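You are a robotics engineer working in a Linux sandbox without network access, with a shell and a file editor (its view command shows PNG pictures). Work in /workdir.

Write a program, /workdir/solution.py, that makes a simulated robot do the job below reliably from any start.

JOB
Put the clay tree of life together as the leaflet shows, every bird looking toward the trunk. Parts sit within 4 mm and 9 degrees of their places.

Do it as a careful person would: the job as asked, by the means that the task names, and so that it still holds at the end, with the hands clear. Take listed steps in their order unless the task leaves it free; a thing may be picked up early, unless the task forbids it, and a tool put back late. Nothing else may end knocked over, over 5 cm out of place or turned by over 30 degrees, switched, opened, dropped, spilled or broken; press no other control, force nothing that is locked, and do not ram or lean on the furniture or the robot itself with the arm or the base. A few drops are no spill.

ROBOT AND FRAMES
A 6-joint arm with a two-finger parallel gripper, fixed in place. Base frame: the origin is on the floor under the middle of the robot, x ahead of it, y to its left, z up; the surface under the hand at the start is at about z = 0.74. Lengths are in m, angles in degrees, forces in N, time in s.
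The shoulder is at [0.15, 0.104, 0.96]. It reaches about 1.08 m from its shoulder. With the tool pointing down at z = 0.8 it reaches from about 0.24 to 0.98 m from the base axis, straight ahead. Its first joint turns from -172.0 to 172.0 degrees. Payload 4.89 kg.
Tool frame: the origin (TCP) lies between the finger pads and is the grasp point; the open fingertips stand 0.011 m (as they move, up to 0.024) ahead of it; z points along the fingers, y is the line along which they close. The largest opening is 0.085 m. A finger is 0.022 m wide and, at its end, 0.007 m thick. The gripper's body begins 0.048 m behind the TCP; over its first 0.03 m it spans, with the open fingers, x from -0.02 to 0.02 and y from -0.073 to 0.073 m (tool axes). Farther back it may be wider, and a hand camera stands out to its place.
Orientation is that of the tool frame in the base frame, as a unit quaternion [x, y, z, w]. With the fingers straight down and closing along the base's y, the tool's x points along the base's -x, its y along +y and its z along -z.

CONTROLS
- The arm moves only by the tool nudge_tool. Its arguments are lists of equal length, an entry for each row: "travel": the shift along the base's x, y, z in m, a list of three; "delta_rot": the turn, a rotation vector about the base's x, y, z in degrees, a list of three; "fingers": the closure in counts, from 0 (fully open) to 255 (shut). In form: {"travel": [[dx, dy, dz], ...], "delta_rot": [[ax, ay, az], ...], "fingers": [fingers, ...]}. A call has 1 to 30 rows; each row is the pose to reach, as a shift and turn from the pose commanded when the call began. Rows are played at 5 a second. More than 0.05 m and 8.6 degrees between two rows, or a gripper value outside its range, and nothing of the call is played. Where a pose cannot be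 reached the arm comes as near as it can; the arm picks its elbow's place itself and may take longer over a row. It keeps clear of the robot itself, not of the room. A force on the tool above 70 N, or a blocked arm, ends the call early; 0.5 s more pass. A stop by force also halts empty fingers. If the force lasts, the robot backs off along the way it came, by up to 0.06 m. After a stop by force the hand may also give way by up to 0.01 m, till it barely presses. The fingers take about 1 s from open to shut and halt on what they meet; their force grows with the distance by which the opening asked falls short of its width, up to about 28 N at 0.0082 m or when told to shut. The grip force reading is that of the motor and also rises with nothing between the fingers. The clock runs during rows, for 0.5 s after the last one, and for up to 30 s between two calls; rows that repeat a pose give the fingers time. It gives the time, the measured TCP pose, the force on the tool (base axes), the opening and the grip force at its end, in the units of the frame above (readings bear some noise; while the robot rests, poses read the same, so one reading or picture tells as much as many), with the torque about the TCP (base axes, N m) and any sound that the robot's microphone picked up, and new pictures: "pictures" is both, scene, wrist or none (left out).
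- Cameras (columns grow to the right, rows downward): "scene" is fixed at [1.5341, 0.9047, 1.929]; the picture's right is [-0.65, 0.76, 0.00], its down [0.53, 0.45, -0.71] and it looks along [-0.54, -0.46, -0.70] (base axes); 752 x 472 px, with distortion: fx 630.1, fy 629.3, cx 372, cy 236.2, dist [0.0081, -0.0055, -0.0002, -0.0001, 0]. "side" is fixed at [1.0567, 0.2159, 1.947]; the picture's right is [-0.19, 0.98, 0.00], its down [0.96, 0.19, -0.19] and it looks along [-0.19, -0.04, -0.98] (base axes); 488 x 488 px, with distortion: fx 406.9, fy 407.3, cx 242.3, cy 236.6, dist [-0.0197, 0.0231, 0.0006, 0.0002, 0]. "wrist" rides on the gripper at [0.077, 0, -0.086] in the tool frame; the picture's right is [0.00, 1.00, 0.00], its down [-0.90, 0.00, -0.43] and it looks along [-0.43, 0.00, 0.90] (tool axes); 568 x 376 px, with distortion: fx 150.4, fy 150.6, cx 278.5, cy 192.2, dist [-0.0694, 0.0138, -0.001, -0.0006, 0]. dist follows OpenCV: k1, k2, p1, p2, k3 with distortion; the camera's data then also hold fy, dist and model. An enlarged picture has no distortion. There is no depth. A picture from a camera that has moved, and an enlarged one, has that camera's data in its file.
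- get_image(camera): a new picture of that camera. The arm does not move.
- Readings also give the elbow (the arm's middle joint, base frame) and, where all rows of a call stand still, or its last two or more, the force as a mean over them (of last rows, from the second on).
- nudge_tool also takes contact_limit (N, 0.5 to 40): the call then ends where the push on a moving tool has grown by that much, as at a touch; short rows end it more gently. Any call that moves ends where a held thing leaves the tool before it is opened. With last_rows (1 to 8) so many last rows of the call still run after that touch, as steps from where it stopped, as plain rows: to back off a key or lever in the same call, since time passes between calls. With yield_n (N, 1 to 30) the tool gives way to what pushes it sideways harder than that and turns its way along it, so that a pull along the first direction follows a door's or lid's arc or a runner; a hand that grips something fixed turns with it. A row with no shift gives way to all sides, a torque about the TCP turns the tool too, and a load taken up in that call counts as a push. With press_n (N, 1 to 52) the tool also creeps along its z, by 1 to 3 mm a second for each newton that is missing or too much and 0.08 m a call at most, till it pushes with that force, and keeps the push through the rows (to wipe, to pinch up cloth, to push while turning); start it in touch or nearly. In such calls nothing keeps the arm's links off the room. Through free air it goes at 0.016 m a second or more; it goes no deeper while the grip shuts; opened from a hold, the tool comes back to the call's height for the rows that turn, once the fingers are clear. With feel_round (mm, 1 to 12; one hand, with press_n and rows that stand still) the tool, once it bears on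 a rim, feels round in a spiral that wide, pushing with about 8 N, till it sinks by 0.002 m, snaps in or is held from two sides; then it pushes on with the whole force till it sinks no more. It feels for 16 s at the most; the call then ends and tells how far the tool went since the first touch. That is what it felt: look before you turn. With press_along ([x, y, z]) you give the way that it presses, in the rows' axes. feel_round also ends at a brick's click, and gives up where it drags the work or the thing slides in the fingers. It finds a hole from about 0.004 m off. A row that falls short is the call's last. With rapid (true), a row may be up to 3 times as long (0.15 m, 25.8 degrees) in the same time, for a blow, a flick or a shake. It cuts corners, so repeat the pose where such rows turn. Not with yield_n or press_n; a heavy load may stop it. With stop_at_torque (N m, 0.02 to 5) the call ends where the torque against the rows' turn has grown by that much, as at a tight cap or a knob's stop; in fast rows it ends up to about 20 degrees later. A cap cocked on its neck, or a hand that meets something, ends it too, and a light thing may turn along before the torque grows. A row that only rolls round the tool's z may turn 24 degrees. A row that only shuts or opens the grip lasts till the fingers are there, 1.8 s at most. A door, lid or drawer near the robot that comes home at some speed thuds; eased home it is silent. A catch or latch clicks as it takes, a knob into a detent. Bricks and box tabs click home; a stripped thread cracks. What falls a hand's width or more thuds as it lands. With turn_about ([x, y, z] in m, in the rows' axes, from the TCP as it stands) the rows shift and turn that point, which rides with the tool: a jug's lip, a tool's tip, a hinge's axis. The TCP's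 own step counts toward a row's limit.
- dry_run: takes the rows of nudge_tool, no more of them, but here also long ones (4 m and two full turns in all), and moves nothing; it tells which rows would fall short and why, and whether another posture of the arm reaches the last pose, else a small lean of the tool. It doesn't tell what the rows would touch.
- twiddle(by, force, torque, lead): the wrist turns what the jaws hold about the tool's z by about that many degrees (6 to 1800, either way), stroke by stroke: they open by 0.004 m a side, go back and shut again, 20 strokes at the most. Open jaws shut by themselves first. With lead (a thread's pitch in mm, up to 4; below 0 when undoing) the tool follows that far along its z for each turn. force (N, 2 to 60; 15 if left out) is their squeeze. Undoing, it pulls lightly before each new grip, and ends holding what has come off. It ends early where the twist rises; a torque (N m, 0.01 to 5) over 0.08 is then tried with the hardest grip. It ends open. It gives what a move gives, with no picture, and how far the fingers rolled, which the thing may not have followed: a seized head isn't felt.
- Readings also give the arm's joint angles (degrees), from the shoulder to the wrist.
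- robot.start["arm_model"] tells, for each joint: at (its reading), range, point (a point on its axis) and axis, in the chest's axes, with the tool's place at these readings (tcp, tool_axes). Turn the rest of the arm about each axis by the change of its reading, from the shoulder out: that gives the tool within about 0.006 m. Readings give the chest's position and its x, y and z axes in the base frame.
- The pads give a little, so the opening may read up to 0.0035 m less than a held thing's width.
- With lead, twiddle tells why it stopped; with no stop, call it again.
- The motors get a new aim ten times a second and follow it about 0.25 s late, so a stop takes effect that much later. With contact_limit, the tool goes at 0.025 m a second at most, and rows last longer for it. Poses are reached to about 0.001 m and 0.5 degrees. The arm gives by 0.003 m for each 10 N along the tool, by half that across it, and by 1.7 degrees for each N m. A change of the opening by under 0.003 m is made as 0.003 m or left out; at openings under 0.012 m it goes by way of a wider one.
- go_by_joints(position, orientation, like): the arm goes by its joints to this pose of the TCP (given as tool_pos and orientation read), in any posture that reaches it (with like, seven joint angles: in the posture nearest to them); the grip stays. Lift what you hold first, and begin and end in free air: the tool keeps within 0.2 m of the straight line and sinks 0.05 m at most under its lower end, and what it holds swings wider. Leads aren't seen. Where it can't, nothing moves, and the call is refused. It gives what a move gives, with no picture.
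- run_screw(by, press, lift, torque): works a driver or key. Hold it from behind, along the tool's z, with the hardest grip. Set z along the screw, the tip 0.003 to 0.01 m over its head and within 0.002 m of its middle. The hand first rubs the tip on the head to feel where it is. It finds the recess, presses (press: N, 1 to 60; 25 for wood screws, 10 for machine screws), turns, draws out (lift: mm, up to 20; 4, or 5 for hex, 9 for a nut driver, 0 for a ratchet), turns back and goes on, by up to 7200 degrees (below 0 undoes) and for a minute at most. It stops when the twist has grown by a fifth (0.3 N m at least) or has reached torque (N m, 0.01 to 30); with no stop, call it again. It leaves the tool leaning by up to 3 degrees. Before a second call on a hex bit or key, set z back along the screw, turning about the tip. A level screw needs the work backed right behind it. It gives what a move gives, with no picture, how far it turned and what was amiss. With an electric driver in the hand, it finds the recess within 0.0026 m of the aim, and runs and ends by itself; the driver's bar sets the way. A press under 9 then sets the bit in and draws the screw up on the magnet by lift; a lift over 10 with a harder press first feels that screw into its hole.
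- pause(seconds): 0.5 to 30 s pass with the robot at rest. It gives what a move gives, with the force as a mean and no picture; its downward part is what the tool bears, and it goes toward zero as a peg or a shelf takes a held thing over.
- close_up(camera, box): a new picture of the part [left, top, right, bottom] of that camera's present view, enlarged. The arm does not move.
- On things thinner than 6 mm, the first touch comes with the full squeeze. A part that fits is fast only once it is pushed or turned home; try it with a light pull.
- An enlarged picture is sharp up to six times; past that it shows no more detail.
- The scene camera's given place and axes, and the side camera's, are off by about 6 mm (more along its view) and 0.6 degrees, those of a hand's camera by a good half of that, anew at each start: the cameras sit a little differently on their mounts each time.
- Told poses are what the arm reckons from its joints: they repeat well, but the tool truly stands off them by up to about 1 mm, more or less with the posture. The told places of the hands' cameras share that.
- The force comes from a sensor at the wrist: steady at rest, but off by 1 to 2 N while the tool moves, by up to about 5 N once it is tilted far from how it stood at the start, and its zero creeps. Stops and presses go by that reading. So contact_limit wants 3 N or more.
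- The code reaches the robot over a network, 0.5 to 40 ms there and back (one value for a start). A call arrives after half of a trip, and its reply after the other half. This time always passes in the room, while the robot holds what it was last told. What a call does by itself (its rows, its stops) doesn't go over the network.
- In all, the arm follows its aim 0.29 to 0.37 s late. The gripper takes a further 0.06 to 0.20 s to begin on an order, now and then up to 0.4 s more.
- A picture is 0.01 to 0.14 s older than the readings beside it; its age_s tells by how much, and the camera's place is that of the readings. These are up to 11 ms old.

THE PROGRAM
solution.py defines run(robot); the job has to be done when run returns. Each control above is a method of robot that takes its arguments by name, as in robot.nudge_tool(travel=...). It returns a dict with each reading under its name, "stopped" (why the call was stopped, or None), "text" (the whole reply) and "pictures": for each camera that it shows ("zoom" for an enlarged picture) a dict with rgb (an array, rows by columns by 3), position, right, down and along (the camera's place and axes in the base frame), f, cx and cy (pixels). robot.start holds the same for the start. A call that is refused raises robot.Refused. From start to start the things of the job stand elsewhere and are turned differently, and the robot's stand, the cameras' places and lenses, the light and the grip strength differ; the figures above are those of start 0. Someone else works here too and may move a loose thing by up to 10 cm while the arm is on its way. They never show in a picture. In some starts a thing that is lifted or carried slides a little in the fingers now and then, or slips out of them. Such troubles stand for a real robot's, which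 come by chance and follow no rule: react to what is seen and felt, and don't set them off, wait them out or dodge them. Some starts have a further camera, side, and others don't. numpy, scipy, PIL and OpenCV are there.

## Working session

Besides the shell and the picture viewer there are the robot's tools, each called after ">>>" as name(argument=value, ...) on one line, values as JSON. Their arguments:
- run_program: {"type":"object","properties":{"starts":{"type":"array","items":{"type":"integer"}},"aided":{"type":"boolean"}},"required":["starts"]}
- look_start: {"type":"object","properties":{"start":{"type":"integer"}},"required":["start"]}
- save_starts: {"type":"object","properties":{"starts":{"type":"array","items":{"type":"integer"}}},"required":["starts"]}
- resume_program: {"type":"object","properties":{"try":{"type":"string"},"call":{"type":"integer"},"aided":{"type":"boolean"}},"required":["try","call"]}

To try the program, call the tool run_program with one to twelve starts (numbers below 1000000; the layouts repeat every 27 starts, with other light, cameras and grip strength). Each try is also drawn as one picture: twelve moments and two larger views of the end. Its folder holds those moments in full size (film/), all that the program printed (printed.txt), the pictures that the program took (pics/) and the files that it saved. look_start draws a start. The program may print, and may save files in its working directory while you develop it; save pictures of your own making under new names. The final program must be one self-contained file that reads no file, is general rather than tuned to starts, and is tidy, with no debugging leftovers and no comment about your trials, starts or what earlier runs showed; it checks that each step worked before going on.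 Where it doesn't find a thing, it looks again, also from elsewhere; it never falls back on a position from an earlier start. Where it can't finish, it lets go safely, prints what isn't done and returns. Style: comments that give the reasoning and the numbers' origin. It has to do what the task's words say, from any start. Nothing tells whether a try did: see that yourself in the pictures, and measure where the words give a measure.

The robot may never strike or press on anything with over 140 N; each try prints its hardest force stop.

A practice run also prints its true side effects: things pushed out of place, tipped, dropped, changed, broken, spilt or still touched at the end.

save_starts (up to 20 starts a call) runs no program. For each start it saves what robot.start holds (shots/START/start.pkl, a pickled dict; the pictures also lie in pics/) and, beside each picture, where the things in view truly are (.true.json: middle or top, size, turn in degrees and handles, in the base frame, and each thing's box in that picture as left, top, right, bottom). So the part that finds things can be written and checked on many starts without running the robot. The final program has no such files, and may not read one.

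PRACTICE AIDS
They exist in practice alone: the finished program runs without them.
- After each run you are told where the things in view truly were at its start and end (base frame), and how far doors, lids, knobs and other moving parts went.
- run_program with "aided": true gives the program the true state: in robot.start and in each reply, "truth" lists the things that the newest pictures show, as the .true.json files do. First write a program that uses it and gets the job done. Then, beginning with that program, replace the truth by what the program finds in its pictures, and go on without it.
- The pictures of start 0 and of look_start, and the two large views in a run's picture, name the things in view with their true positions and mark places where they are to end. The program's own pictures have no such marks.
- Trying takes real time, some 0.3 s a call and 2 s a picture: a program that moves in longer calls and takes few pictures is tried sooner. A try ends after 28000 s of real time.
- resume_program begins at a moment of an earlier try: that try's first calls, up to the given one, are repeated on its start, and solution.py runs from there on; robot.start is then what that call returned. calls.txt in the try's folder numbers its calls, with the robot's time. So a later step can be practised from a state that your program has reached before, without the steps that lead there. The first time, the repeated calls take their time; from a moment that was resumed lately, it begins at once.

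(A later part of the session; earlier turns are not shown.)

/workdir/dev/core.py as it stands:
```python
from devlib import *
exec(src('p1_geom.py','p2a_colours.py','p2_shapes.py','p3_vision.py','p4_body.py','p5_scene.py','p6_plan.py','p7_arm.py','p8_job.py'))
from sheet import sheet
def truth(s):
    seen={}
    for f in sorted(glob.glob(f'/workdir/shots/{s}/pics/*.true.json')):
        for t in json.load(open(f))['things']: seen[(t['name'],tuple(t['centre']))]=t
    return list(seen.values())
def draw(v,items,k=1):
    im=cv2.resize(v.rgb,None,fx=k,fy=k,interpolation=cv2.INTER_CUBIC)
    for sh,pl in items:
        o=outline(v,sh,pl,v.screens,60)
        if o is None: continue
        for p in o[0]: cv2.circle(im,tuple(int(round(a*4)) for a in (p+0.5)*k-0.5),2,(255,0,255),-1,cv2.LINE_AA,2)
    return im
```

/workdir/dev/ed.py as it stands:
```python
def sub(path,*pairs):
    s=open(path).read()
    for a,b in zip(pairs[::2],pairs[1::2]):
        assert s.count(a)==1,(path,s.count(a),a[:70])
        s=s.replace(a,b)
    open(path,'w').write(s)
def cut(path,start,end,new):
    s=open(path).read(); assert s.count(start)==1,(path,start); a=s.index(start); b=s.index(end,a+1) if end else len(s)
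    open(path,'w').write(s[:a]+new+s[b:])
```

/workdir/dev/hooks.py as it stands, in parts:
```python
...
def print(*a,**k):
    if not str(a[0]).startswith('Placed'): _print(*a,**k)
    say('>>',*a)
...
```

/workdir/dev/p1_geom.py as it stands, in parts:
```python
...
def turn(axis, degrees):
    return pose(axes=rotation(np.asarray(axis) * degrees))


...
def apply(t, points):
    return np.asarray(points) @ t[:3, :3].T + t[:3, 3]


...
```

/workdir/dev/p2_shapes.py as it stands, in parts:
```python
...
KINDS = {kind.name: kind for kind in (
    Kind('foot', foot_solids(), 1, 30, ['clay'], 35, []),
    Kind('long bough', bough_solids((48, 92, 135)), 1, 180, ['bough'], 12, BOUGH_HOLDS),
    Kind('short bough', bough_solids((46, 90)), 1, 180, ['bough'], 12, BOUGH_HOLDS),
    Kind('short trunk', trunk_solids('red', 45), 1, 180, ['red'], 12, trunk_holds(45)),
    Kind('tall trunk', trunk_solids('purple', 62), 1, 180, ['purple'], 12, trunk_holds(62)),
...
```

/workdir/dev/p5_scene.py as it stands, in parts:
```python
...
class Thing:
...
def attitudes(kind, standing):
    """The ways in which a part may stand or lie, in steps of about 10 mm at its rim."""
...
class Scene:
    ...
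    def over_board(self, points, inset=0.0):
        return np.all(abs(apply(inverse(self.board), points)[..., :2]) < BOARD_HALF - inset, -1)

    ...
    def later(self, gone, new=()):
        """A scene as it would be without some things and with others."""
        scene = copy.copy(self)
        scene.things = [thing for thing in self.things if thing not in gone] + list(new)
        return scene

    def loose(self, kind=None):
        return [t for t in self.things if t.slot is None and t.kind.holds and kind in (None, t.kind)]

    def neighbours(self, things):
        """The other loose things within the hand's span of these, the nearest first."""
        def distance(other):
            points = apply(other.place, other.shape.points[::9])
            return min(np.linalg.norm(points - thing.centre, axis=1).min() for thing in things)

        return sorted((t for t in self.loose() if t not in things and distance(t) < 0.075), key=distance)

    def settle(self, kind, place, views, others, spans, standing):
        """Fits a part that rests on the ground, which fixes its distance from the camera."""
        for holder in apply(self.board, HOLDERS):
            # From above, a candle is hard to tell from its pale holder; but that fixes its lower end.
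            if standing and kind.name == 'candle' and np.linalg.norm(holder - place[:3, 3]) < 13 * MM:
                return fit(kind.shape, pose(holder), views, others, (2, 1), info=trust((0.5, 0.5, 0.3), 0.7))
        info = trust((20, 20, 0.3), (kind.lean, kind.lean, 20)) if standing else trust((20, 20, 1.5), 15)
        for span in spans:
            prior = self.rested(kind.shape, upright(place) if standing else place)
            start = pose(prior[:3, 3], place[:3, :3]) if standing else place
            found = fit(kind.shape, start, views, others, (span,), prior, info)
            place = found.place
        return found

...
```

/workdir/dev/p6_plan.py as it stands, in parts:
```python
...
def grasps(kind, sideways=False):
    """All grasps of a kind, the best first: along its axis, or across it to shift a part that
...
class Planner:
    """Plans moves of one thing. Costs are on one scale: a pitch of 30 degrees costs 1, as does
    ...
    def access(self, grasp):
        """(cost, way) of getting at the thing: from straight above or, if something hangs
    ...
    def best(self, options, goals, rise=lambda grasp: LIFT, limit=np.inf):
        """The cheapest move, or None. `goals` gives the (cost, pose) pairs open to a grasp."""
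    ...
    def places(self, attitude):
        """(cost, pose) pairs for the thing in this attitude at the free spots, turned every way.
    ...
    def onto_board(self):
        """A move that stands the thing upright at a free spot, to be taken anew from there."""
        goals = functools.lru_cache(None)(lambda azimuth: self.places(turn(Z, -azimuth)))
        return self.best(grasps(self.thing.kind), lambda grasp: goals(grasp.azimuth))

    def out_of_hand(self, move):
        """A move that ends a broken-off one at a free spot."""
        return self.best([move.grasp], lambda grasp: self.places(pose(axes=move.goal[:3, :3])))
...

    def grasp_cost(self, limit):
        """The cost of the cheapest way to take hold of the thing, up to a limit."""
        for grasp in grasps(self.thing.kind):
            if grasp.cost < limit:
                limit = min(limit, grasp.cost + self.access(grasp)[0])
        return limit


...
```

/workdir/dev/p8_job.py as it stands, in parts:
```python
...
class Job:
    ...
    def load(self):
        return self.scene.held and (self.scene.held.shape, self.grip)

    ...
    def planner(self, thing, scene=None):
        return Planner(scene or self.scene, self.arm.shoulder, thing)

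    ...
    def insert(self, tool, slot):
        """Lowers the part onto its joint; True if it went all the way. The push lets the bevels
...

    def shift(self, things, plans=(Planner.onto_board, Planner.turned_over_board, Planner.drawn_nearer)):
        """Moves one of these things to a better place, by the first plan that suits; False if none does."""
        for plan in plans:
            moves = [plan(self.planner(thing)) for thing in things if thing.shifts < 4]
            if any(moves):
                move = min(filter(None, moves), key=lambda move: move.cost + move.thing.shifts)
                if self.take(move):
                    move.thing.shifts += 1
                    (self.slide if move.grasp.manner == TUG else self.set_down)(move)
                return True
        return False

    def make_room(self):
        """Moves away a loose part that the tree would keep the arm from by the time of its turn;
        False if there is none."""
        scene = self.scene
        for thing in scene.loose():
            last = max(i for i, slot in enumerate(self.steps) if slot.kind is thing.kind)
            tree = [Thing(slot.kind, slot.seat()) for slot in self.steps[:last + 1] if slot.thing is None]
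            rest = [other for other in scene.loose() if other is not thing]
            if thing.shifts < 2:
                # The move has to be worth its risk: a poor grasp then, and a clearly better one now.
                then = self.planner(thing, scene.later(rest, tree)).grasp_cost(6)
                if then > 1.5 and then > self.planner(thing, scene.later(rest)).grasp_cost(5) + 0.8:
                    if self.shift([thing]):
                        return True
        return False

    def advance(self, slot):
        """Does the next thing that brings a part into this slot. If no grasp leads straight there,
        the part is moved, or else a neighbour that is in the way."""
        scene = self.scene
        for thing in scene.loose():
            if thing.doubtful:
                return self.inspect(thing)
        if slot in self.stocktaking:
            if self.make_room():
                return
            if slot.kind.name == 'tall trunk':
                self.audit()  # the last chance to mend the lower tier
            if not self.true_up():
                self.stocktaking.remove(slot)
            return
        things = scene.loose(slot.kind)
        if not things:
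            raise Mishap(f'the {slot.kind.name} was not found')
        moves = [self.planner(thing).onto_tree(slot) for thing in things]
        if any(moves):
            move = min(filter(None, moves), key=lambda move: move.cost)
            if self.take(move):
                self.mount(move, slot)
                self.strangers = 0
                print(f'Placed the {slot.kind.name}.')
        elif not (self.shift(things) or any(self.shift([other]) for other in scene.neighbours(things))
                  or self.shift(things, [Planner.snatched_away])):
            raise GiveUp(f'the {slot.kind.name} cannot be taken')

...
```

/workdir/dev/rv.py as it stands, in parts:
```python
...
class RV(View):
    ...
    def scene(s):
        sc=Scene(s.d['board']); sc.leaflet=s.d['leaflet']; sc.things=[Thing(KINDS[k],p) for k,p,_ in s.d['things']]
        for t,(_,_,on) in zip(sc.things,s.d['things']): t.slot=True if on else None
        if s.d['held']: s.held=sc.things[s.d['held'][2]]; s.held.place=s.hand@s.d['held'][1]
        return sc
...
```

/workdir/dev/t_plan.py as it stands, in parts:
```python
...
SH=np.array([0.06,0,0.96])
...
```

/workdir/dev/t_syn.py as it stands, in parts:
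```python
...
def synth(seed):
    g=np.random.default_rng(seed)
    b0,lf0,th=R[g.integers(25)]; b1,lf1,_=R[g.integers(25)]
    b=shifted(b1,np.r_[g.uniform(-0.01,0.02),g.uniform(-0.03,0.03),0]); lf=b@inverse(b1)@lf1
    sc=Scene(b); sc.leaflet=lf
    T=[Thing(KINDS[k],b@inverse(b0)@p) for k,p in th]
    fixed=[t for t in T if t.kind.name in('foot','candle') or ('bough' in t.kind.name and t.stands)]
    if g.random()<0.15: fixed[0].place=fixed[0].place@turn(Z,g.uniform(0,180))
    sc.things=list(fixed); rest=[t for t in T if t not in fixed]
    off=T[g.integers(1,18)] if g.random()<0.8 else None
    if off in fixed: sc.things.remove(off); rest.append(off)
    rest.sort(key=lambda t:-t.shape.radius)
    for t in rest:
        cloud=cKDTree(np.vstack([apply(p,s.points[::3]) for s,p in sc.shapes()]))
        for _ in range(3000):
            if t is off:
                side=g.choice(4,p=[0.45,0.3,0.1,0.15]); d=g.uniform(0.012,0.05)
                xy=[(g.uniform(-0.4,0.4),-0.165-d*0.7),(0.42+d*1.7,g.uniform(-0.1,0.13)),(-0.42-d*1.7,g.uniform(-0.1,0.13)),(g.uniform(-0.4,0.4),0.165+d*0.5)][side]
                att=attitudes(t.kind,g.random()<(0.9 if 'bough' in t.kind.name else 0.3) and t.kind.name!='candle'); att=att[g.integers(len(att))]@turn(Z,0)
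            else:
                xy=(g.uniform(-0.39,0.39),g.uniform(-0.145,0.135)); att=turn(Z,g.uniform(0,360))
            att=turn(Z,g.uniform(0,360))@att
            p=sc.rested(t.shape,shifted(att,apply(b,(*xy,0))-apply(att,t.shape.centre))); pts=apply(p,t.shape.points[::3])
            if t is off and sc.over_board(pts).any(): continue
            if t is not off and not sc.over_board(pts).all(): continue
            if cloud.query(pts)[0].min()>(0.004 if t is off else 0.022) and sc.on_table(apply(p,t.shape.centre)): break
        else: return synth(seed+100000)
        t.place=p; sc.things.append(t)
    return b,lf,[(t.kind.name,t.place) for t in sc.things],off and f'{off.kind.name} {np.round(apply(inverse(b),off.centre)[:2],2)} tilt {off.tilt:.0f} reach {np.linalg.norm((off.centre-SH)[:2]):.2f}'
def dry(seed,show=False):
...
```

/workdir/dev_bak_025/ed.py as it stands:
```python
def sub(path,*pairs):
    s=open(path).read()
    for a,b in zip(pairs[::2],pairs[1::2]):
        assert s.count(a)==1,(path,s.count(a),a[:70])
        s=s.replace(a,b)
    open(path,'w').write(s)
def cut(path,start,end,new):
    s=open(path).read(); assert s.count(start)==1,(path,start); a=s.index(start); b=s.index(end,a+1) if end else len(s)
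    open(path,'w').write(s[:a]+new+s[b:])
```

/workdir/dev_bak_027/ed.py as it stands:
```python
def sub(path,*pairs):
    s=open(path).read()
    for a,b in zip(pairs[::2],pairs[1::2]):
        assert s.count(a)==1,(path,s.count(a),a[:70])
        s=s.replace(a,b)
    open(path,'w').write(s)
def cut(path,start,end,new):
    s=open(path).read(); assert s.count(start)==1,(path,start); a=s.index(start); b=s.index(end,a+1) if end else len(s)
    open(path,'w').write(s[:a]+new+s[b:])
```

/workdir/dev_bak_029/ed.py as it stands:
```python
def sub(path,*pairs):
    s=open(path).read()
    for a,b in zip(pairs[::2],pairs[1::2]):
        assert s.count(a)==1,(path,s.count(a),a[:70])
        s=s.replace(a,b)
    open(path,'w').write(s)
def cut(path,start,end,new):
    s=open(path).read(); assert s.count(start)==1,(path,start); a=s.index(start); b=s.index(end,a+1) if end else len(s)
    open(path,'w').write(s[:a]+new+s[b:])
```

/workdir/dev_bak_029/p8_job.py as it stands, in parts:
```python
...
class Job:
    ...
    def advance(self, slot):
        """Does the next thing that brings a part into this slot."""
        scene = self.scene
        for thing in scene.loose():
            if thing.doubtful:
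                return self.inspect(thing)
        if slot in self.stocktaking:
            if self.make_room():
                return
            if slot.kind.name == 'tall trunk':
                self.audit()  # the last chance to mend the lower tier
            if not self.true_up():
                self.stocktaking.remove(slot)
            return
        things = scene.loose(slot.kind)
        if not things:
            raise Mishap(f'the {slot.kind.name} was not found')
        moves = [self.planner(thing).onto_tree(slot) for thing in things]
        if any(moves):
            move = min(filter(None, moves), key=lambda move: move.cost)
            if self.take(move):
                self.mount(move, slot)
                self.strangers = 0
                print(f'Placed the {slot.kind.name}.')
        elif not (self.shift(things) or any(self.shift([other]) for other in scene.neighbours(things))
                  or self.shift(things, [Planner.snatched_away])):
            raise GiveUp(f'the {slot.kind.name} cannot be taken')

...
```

View /tmp/m.png

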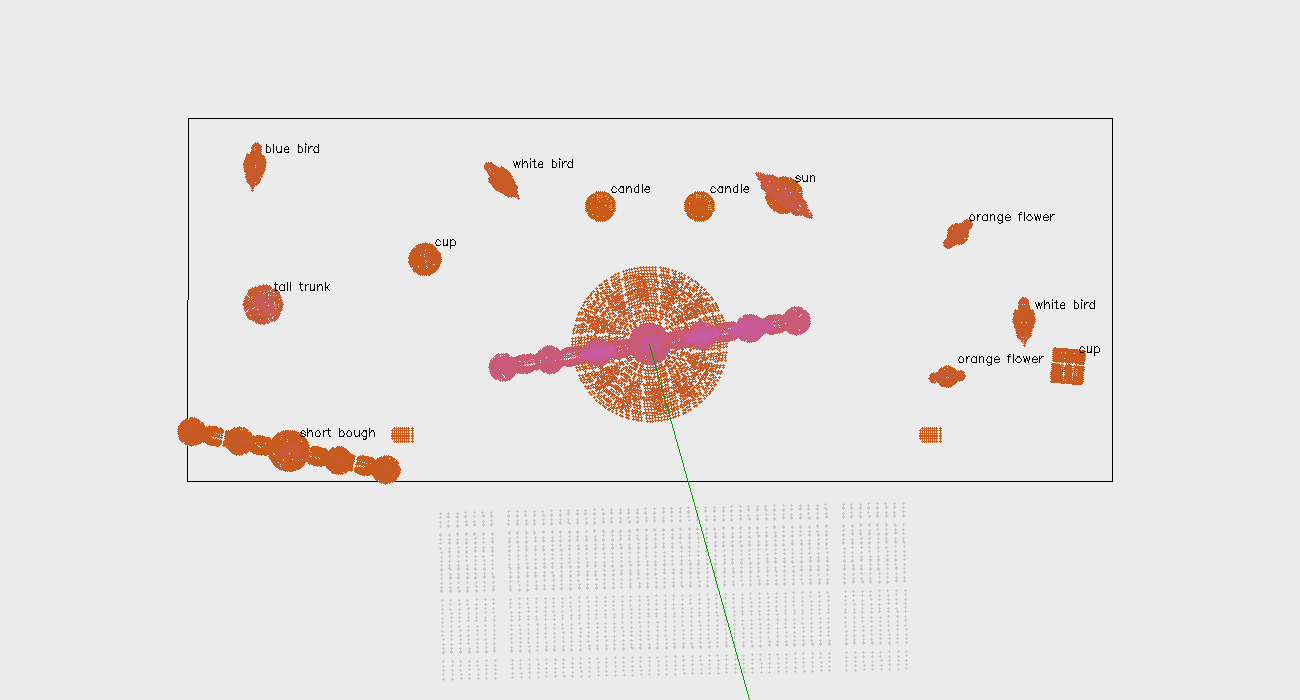

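```bash
cd /workdir/dev; export OMP_NUM_THREADS=1 OPENBLAS_NUM_THREADS=1
cp -r /workdir/dev /workdir/dev_bak_030
cat > /tmp/e.py <<'E'
import sys,re; sys.path.insert(0,'/workdir/dev')
from ed import *
cut('p5_scene.py','    def neighbours(self, things):','    def settle(','')
sub('p6_plan.py','''        """A move that stands the thing upright at a free spot, to be taken anew from there."""
        goals = functools.lru_cache(None)(lambda azimuth: self.places(turn(Z, -azimuth)))
        return self.best(grasps(self.thing.kind), lambda grasp: goals(grasp.azimuth))
''','''        """A move that stands the thing upright at a free spot, to be taken anew from there.
        The hand cannot turn it right over in one go, so one that is upside down is laid on its side."""
        inverted = self.thing.tilt > 150
        goals = functools.lru_cache(None)(lambda azimuth: self.places(turn(Y, 90 * inverted) @ turn(Z, -azimuth)))
        return self.best(grasps(self.thing.kind, inverted), lambda grasp: goals(grasp.azimuth))
''','''    def grasp_cost(self, limit):''','''    SURE_PLANS = (onto_board, turned_over_board, drawn_nearer)  # a snatch is the last resort

    def hindrances(self):
        """For each move that would be open if the thing were alone, the loose things that bar it."""
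        others = [other for other in self.scene.loose() if other is not self.thing]

        def beside(*some):
            return Planner(self.scene.later(others, some), self.shoulder, self.thing)

        for move in filter(None, (plan(beside()) for plan in (*self.SURE_PLANS, Planner.snatched_away))):
            yield [other for other in others if beside(other).access(move.grasp)[1] is None]

    def grasp_cost(self, limit):''')
sub('p8_job.py','''    def shift(self, things, plans=(Planner.onto_board, Planner.turned_over_board, Planner.drawn_nearer)):''',
'''    def shift(self, things, plans=Planner.SURE_PLANS):''',
'''    def make_room(self):''','''    def loosen(self, things):
        """Shifts one of these things by any means, or else what is in its way; False if nothing can be done."""
        return (self.shift(things)
                or any(self.shift(others) for thing in things for others in self.planner(thing).hindrances())
                or self.shift(things, [Planner.snatched_away]))

    def make_room(self):''',
'''                    if self.shift([thing]):
                        return True
''','''                    if self.shift([thing]) if then < 6 else self.loosen([thing]):
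                        return True
''','''        elif not (self.shift(things) or any(self.shift([other]) for other in scene.neighbours(things))
                  or self.shift(things, [Planner.snatched_away])):
''','''        elif not self.loosen(things):
''','''        """Does the next thing that brings a part into this slot. If no grasp leads straight there,
        the part is moved, or else a neighbour that is in the way."""''','''        """Does the next thing that brings a part into this slot."""''')
E
python /tmp/e.py
python - <<'E'
from core import *
R=pickle.load(open('real.pkl','rb')); SH=np.array([0.06,0,0.96])
print([round(max(np.linalg.norm((Thing(KINDS[k],p).centre-SH)[:2]) for k,p in th if Scene(b).over_board(Thing(KINDS[k],p).centre)),2) for b,lf,th in R.values()])
E
cat > t_w.py <<'E'
from t_syn import *
for s in map(int,sys.argv[1:]): dry(s,True)
E
(python t_w.py 28 9 3 > /tmp/a.txt & python t_w.py 20 37 12 > /tmp/b.txt; wait); cat /tmp/a.txt /tmp/b.txt | cut -c1-150
```

```text
[np.float64(1.0), np.float64(0.9), np.float64(0.89), np.float64(0.92), np.float64(0.92), np.float64(0.92), np.float64(0.99), np.float64(0.87), np.float64(0.93), np.float64(0.95), np.float64(0.86), np.float64(0.98), np.float64(0.85), np.float64(1.0), np.float64(0.9), np.float64(0.95), np.float64(0.88), np.float64(0.81), np.float64(0.85), np.float64(0.93), np.float64(0.89), np.float64(0.94), np.float64(0.95), np.float64(0.83), np.float64(0.9)]
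28 FAILED the blue bird cannot be taken (blue bird) | off: cup [-0.45 -0.08] tilt 91 reach 0.84 | shifts 3 41s
  BOARD white bird (short trunk) c=0.7 az=180 p=-20 w=18 m=0 tilt=0 [ 0.25 -0.13]>[-0.34  0.02] 8.6s
  BOARD orange flower (short trunk) c=0.0 az=0 p=0 w=18 m=0 tilt=0 [0.12 0.05]>[-0.28 -0.06] 12.3s
  BOARD cup (short trunk) c=0.4 az=270 p=-90 w=28 m=0 tilt=91 [-0.45 -0.08]>[-0.38  0.07] 7.6s
  TREE short trunk (short trunk) c=0.1 az=105 p=0 w=34 m=0 tilt=0 [-0.38 -0.1 ]>[0.   0.04] 7.2s
9 ok | off: pink flower [ 0.48 -0.03] tilt 82 reach 0.99 | shifts 3 37s
  BOARD white bird (short trunk) c=1.2 az=90 p=-10 w=43 m=1 tilt=0 [ 0.22 -0.12]>[-0.28  0.02] 4.7s
  BOARD pink flower (short trunk) c=1.8 az=0 p=0 w=45 m=1 tilt=82 [ 0.48 -0.03]>[-0.4   0.01] 12.3s
  BOARD pink flower (pink flower) c=4.4 az=318 p=70 w=18 m=2 tilt=82 [-0.38  0.02]>[-0.38  0.02] 6.1s
3 ok | off: cup [-0.47 -0.05] tilt 180 reach 0.68 | shifts 3 25s
  BOARD cup (short trunk) c=1.7 az=0 p=-120 w=28 m=0 tilt=180 [-0.47 -0.05]>[-0.37  0.05] 3.5s
  BOARD blue bird (blue bird) c=0.9 az=270 p=0 w=43 m=1 tilt=0 [0.14 0.08]>[-0.26 -0.04] 0.9s
  TREE cup (cup) c=3.1 az=165 p=30 w=28 m=0 tilt=90 [-0.38  0.04]>[0.14 0.04] 0.6s
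  BOARD orange flower (orange flower) c=1.3 az=90 p=20 w=32 m=1 tilt=0 [0.13 0.  ]>[-0.24 -0.06] 3.0s
  TREE white bird (white bird) c=2.0 az=180 p=20 w=18 m=0 tilt=0 [ 0.3  -0.12]>[0.09 0.04] 0.6s
20 ok | off: cup [-0.46  0.08] tilt 180 reach 0.63 | shifts 4 33s
  BOARD blue bird (short trunk) c=0.1 az=0 p=0 w=18 m=0 tilt=0 [0.15 0.05]>[-0.32  0.04] 6.6s
  BOARD pink flower (short trunk) c=0.0 az=0 p=0 w=18 m=0 tilt=0 [-0.13  0.02]>[-0.22 -0.1 ] 7.9s
  BOARD cup (short trunk) c=1.6 az=165 p=-120 w=28 m=0 tilt=180 [-0.46  0.08]>[-0.37 -0.03] 4.6s
  BOARD cup (cup) c=2.4 az=165 p=-60 w=28 m=0 tilt=90 [-0.38 -0.04]>[-0.38 -0.04] 0.9s
37 FAILED the orange flower cannot be taken (orange flower) | off: orange flower [ 0.45 -0.05] tilt 82 reach 1.00 | shifts 2 43s
  TREE short trunk (short trunk) c=0.0 az=0 p=0 w=34 m=0 tilt=0 [ 0.16 -0.09]>[0.02 0.03] 13.4s
  TREE pink flower (pink flower) c=1.9 az=0 p=20 w=18 m=0 tilt=0 [ 0.19 -0.14]>[0.02 0.07] 0.9s
  BOARD pink flower (pink flower) c=1.0 az=270 p=10 w=32 m=1 tilt=0 [ 0.04 -0.14]>[-0.26  0.  ] 0.8s
  TREE tall trunk (tall trunk) c=2.7 az=90 p=40 w=34 m=0 tilt=0 [ 0.37 -0.13]>[0.02 0.03] 12.9s
  BOARD orange flower (orange flower) c=1.1 az=90 p=-10 w=32 m=1 tilt=0 [ 0.09 -0.07]>[-0.2   0.04] 2.2s
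12 FAILED the pink flower cannot be taken (pink flower) | off: pink flower [ 0.26 -0.2 ] tilt 73 reach 0.99 | shifts 0 21s
  TREE short trunk (short trunk) c=0.1 az=120 p=0 w=34 m=0 tilt=0 [-0.19 -0.09]>[-0.    0.04] 12.5s
```

```bash
cd /workdir/dev; export OMP_NUM_THREADS=1 OPENBLAS_NUM_THREADS=1
python - <<'E'
from ed import *
sub('t_syn.py','''                att=attitudes(''','''                if seed%100000>=1000:
                    side=g.choice(3,p=[0.45,0.45,0.1]); xy=[(g.uniform(-0.2,0.2),-0.165-d*0.7),(0.42+d*1.7,g.uniform(-0.05,0.12)),(g.uniform(-0.4,0.4),0.165+d*0.5)][side]
                att=attitudes(''','''            if t is not off and not sc.over_board(pts).all(): continue
''','''            if t is not off and not sc.over_board(pts).all(): continue
            if t is not off and seed%100000>=1000 and np.linalg.norm((apply(p,t.shape.centre)-SH)[:2])>1.0: continue
''')
E
(timeout 3000 python t_syn.py 1000 1400 2 > /tmp/s0.txt 2>&1 &  timeout 3000 python t_syn.py 1001 1400 2 > /tmp/s1.txt 2>&1; wait); cat /tmp/s0.txt /tmp/s1.txt | wc -l;  cat /tmp/s0.txt /tmp/s1.txt | grep -v " ok "
```

```text
Still running in the background as job /tmp/bash_jobs.1000/11d261210ddb (pid 10622).
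```

```bash
cat /tmp/bash_jobs.1000/11d261210ddb/rc 2>/dev/null; wc -l /tmp/s0.txt /tmp/s1.txt; grep -v " ok " /tmp/s0.txt /tmp/s1.txt | cut -c1-250; cd /workdir/dev; ls; diff -rq /workdir/dev /workdir/dev_bak_030 | grep -v pycache
```

```text
  26 /tmp/s0.txt
  25 /tmp/s1.txt
  51 total
/tmp/s0.txt:1014 FAILED the orange flower cannot be taken (orange flower) | off: orange flower [ 0.03 -0.19] tilt 100 reach 0.87 | shifts 1 62s
/tmp/s0.txt:1022 FAILED the tall trunk cannot be taken (tall trunk) | off: tall trunk [ 0.46 -0.02] tilt 91 reach 1.05 | shifts 2 80s
/tmp/s0.txt:1042 FAILED the pink flower cannot be taken (pink flower) | off: pink flower [ 0.15 -0.2 ] tilt 73 reach 0.98 | shifts 4 86s
/tmp/s0.txt:1044 FAILED the blue bird cannot be taken (blue bird) | off: blue bird [ 0.47 -0.02] tilt 70 reach 1.03 | shifts 4 52s
/tmp/s0.txt:1048 FAILED the candle cannot be taken (candle) | off: candle [ 0.49 -0.  ] tilt 91 reach 1.00 | shifts 2 140s
/tmp/s0.txt:1050 FAILED the long bough cannot be taken (long bough) | off: long bough [0.45 0.02] tilt 91 reach 1.02 | shifts 2 113s
/tmp/s1.txt:1013 FAILED the candle cannot be taken (candle) | off: candle [0.47 0.11] tilt 91 reach 0.91 | shifts 9 174s
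/tmp/s1.txt:1015 FAILED the short trunk cannot be taken (short trunk) | off: short trunk [ 0.5  -0.04] tilt 0 reach 1.03 | shifts 2 36s
/tmp/s1.txt:1031 FAILED the sun cannot be taken (sun) | off: sun [ 0.45 -0.05] tilt 70 reach 1.04 | shifts 1 113s
a1.py
a2.py
a3.py
a4.py
a5.py
a6.py
bak
base0.py
base1.py
boards.pkl
colours0.py
core.py
devlib.py
ed.py
ex1.py
ex2.py
ex3.py
ex4.py
ex5.py
foot1.pkl
hooks.py
hooks_ex.py
hooks_inj.py
hooks_meas.py
ik_test.py
m1.py
m2.py
m3.py
m4.py
m5.py
m6.py
m7.py
make.py
measure.py
mkreal.py
mkscenes.py
p0_head.py
p1_geom.py
p2_shapes.py
p2a_colours.py
p3_vision.py
p4_body.py
p5_scene.py
p6_plan.py
p7_arm.py
p8_job.py
probe_links.py
probe_links2.py
real.pkl
rv.py
sa.pkl
sb.pkl
scenes.pkl
shapes1.pkl
shapes2.pkl
sheet.py
t_audit.py
t_board.py
t_col.py
t_col2.py
t_detect.py
t_end.py
t_false.py
t_foot.py
t_plan.py
t_scenes.py
t_stuck.py
t_syn.py
t_w.py
t_why.py
t_x.py
t_y.py
t_z.py
Files /workdir/dev/p5_scene.py and /workdir/dev_bak_030/p5_scene.py differ
Files /workdir/dev/p6_plan.py and /workdir/dev_bak_030/p6_plan.py differ
Files /workdir/dev/p8_job.py and /workdir/dev_bak_030/p8_job.py differ
Files /workdir/dev/t_syn.py and /workdir/dev_bak_030/t_syn.py differ
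Only in /workdir/dev: t_w.py
```

```bash
cd /workdir/dev; ps aux | grep t_syn | head; diff /workdir/dev_bak_030/p5_scene.py p5_scene.py; diff /workdir/dev_bak_030/p6_plan.py p6_plan.py; diff /workdir/dev_bak_030/p8_job.py p8_job.py; cat t_syn.py
```

```text
agent    10626  0.0  0.0   7696  3232 ?        S    10:10   0:00 timeout 3000 python t_syn.py 1000 1400 2
agent    10627  0.0  0.0   7696  3252 ?        S    10:10   0:00 timeout 3000 python t_syn.py 1001 1400 2
agent    10976  0.0  0.0   4320  2596 ?        S    10:30   0:00 grep t_syn
162,169d161
<     def neighbours(self, things):
<         """The other loose things within the hand's span of these, the nearest first."""
<         def distance(other):
<             points = apply(other.place, other.shape.points[::9])
<             return min(np.linalg.norm(points - thing.centre, axis=1).min() for thing in things)
< 
<         return sorted((t for t in self.loose() if t not in things and distance(t) < 0.075), key=distance)
< 
352,354c352,356
<         """A move that stands the thing upright at a free spot, to be taken anew from there."""
<         goals = functools.lru_cache(None)(lambda azimuth: self.places(turn(Z, -azimuth)))
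<         return self.best(grasps(self.thing.kind), lambda grasp: goals(grasp.azimuth))
---
>         """A move that stands the thing upright at a free spot, to be taken anew from there.
>         The hand cannot turn it right over in one go, so one that is upside down is laid on its side."""
>         inverted = self.thing.tilt > 150
>         goals = functools.lru_cache(None)(lambda azimuth: self.places(turn(Y, 90 * inverted) @ turn(Z, -azimuth)))
>         return self.best(grasps(self.thing.kind, inverted), lambda grasp: goals(grasp.azimuth))
385a388,399
> 
>     SURE_PLANS = (onto_board, turned_over_board, drawn_nearer)  # a snatch is the last resort
> 
>     def hindrances(self):
>         """For each move that would be open if the thing were alone, the loose things that bar it."""
>         others = [other for other in self.scene.loose() if other is not self.thing]
> 
>         def beside(*some):
>             return Planner(self.scene.later(others, some), self.shoulder, self.thing)
> 
>         for move in filter(None, (plan(beside()) for plan in (*self.SURE_PLANS, Planner.snatched_away))):
>             yield [other for other in others if beside(other).access(move.grasp)[1] is None]
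496c496
<     def shift(self, things, plans=(Planner.onto_board, Planner.turned_over_board, Planner.drawn_nearer)):
---
>     def shift(self, things, plans=Planner.SURE_PLANS):
507a508,513
>     def loosen(self, things):
>         """Shifts one of these things by any means, or else what is in its way; False if nothing can be done."""
>         return (self.shift(things)
>                 or any(self.shift(others) for thing in things for others in self.planner(thing).hindrances())
>                 or self.shift(things, [Planner.snatched_away]))
> 
520c526
<                     if self.shift([thing]):
---
>                     if self.shift([thing]) if then < 6 else self.loosen([thing]):
525,526c531
<         """Does the next thing that brings a part into this slot. If no grasp leads straight there,
<         the part is moved, or else a neighbour that is in the way."""
---
>         """Does the next thing that brings a part into this slot."""
549,550c554
<         elif not (self.shift(things) or any(self.shift([other]) for other in scene.neighbours(things))
<                   or self.shift(things, [Planner.snatched_away])):
---
>         elif not self.loosen(things):
from t_plan import *
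import io,contextlib
R=pickle.load(open('real.pkl','rb'))
def synth(seed):
    g=np.random.default_rng(seed)
    b0,lf0,th=R[g.integers(25)]; b1,lf1,_=R[g.integers(25)]
    b=shifted(b1,np.r_[g.uniform(-0.01,0.02),g.uniform(-0.03,0.03),0]); lf=b@inverse(b1)@lf1
    sc=Scene(b); sc.leaflet=lf
    T=[Thing(KINDS[k],b@inverse(b0)@p) for k,p in th]
    fixed=[t for t in T if t.kind.name in('foot','candle') or ('bough' in t.kind.name and t.stands)]
    if g.random()<0.15: fixed[0].place=fixed[0].place@turn(Z,g.uniform(0,180))
    sc.things=list(fixed); rest=[t for t in T if t not in fixed]
    off=T[g.integers(1,18)] if g.random()<0.8 else None
    if off in fixed: sc.things.remove(off); rest.append(off)
    rest.sort(key=lambda t:-t.shape.radius)
    for t in rest:
        cloud=cKDTree(np.vstack([apply(p,s.points[::3]) for s,p in sc.shapes()]))
        for _ in range(3000):
            if t is off:
                side=g.choice(4,p=[0.45,0.3,0.1,0.15]); d=g.uniform(0.012,0.05)
                xy=[(g.uniform(-0.4,0.4),-0.165-d*0.7),(0.42+d*1.7,g.uniform(-0.1,0.13)),(-0.42-d*1.7,g.uniform(-0.1,0.13)),(g.uniform(-0.4,0.4),0.165+d*0.5)][side]
                if seed%100000>=1000:
                    side=g.choice(3,p=[0.45,0.45,0.1]); xy=[(g.uniform(-0.2,0.2),-0.165-d*0.7),(0.42+d*1.7,g.uniform(-0.05,0.12)),(g.uniform(-0.4,0.4),0.165+d*0.5)][side]
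                att=attitudes(t.kind,g.random()<(0.9 if 'bough' in t.kind.name else 0.3) and t.kind.name!='candle'); att=att[g.integers(len(att))]@turn(Z,0)
            else:
                xy=(g.uniform(-0.39,0.39),g.uniform(-0.145,0.135)); att=turn(Z,g.uniform(0,360))
            att=turn(Z,g.uniform(0,360))@att
            p=sc.rested(t.shape,shifted(att,apply(b,(*xy,0))-apply(att,t.shape.centre))); pts=apply(p,t.shape.points[::3])
            if t is off and sc.over_board(pts).any(): continue
            if t is not off and not sc.over_board(pts).all(): continue
            if t is not off and seed%100000>=1000 and np.linalg.norm((apply(p,t.shape.centre)-SH)[:2])>1.0: continue
            if cloud.query(pts)[0].min()>(0.004 if t is off else 0.022) and sc.on_table(apply(p,t.shape.centre)): break
        else: return synth(seed+100000)
        t.place=p; sc.things.append(t)
    return b,lf,[(t.kind.name,t.place) for t in sc.things],off and f'{off.kind.name} {np.round(apply(inverse(b),off.centre)[:2],2)} tilt {off.tilt:.0f} reach {np.linalg.norm((off.centre-SH)[:2]):.2f}'
def dry(seed,show=False):
    b,lf,th,off=synth(seed); J=Dry(b,lf,th); out=io.StringIO(); res='ok'; t0=time.time()
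    with contextlib.redirect_stdout(out):
        try:
            for _ in range(80):
                if J.due(): J.advance(J.due())
            if J.due(): res='ENDLESS'
        except (GiveUp,Mishap) as e: res=f'FAILED {e} ({J.due().kind.name})'
    o=out.getvalue()
    sys.stdout.write(f'{seed} {res} | off: {off} | shifts {o.count("BOARD")+o.count("SLIDE")} {time.time()-t0:.0f}s\n'+(o if show else '')); sys.stdout.flush()
    return J
if __name__=='__main__':
    for s in range(*map(int,sys.argv[1:4])): dry(s)
```

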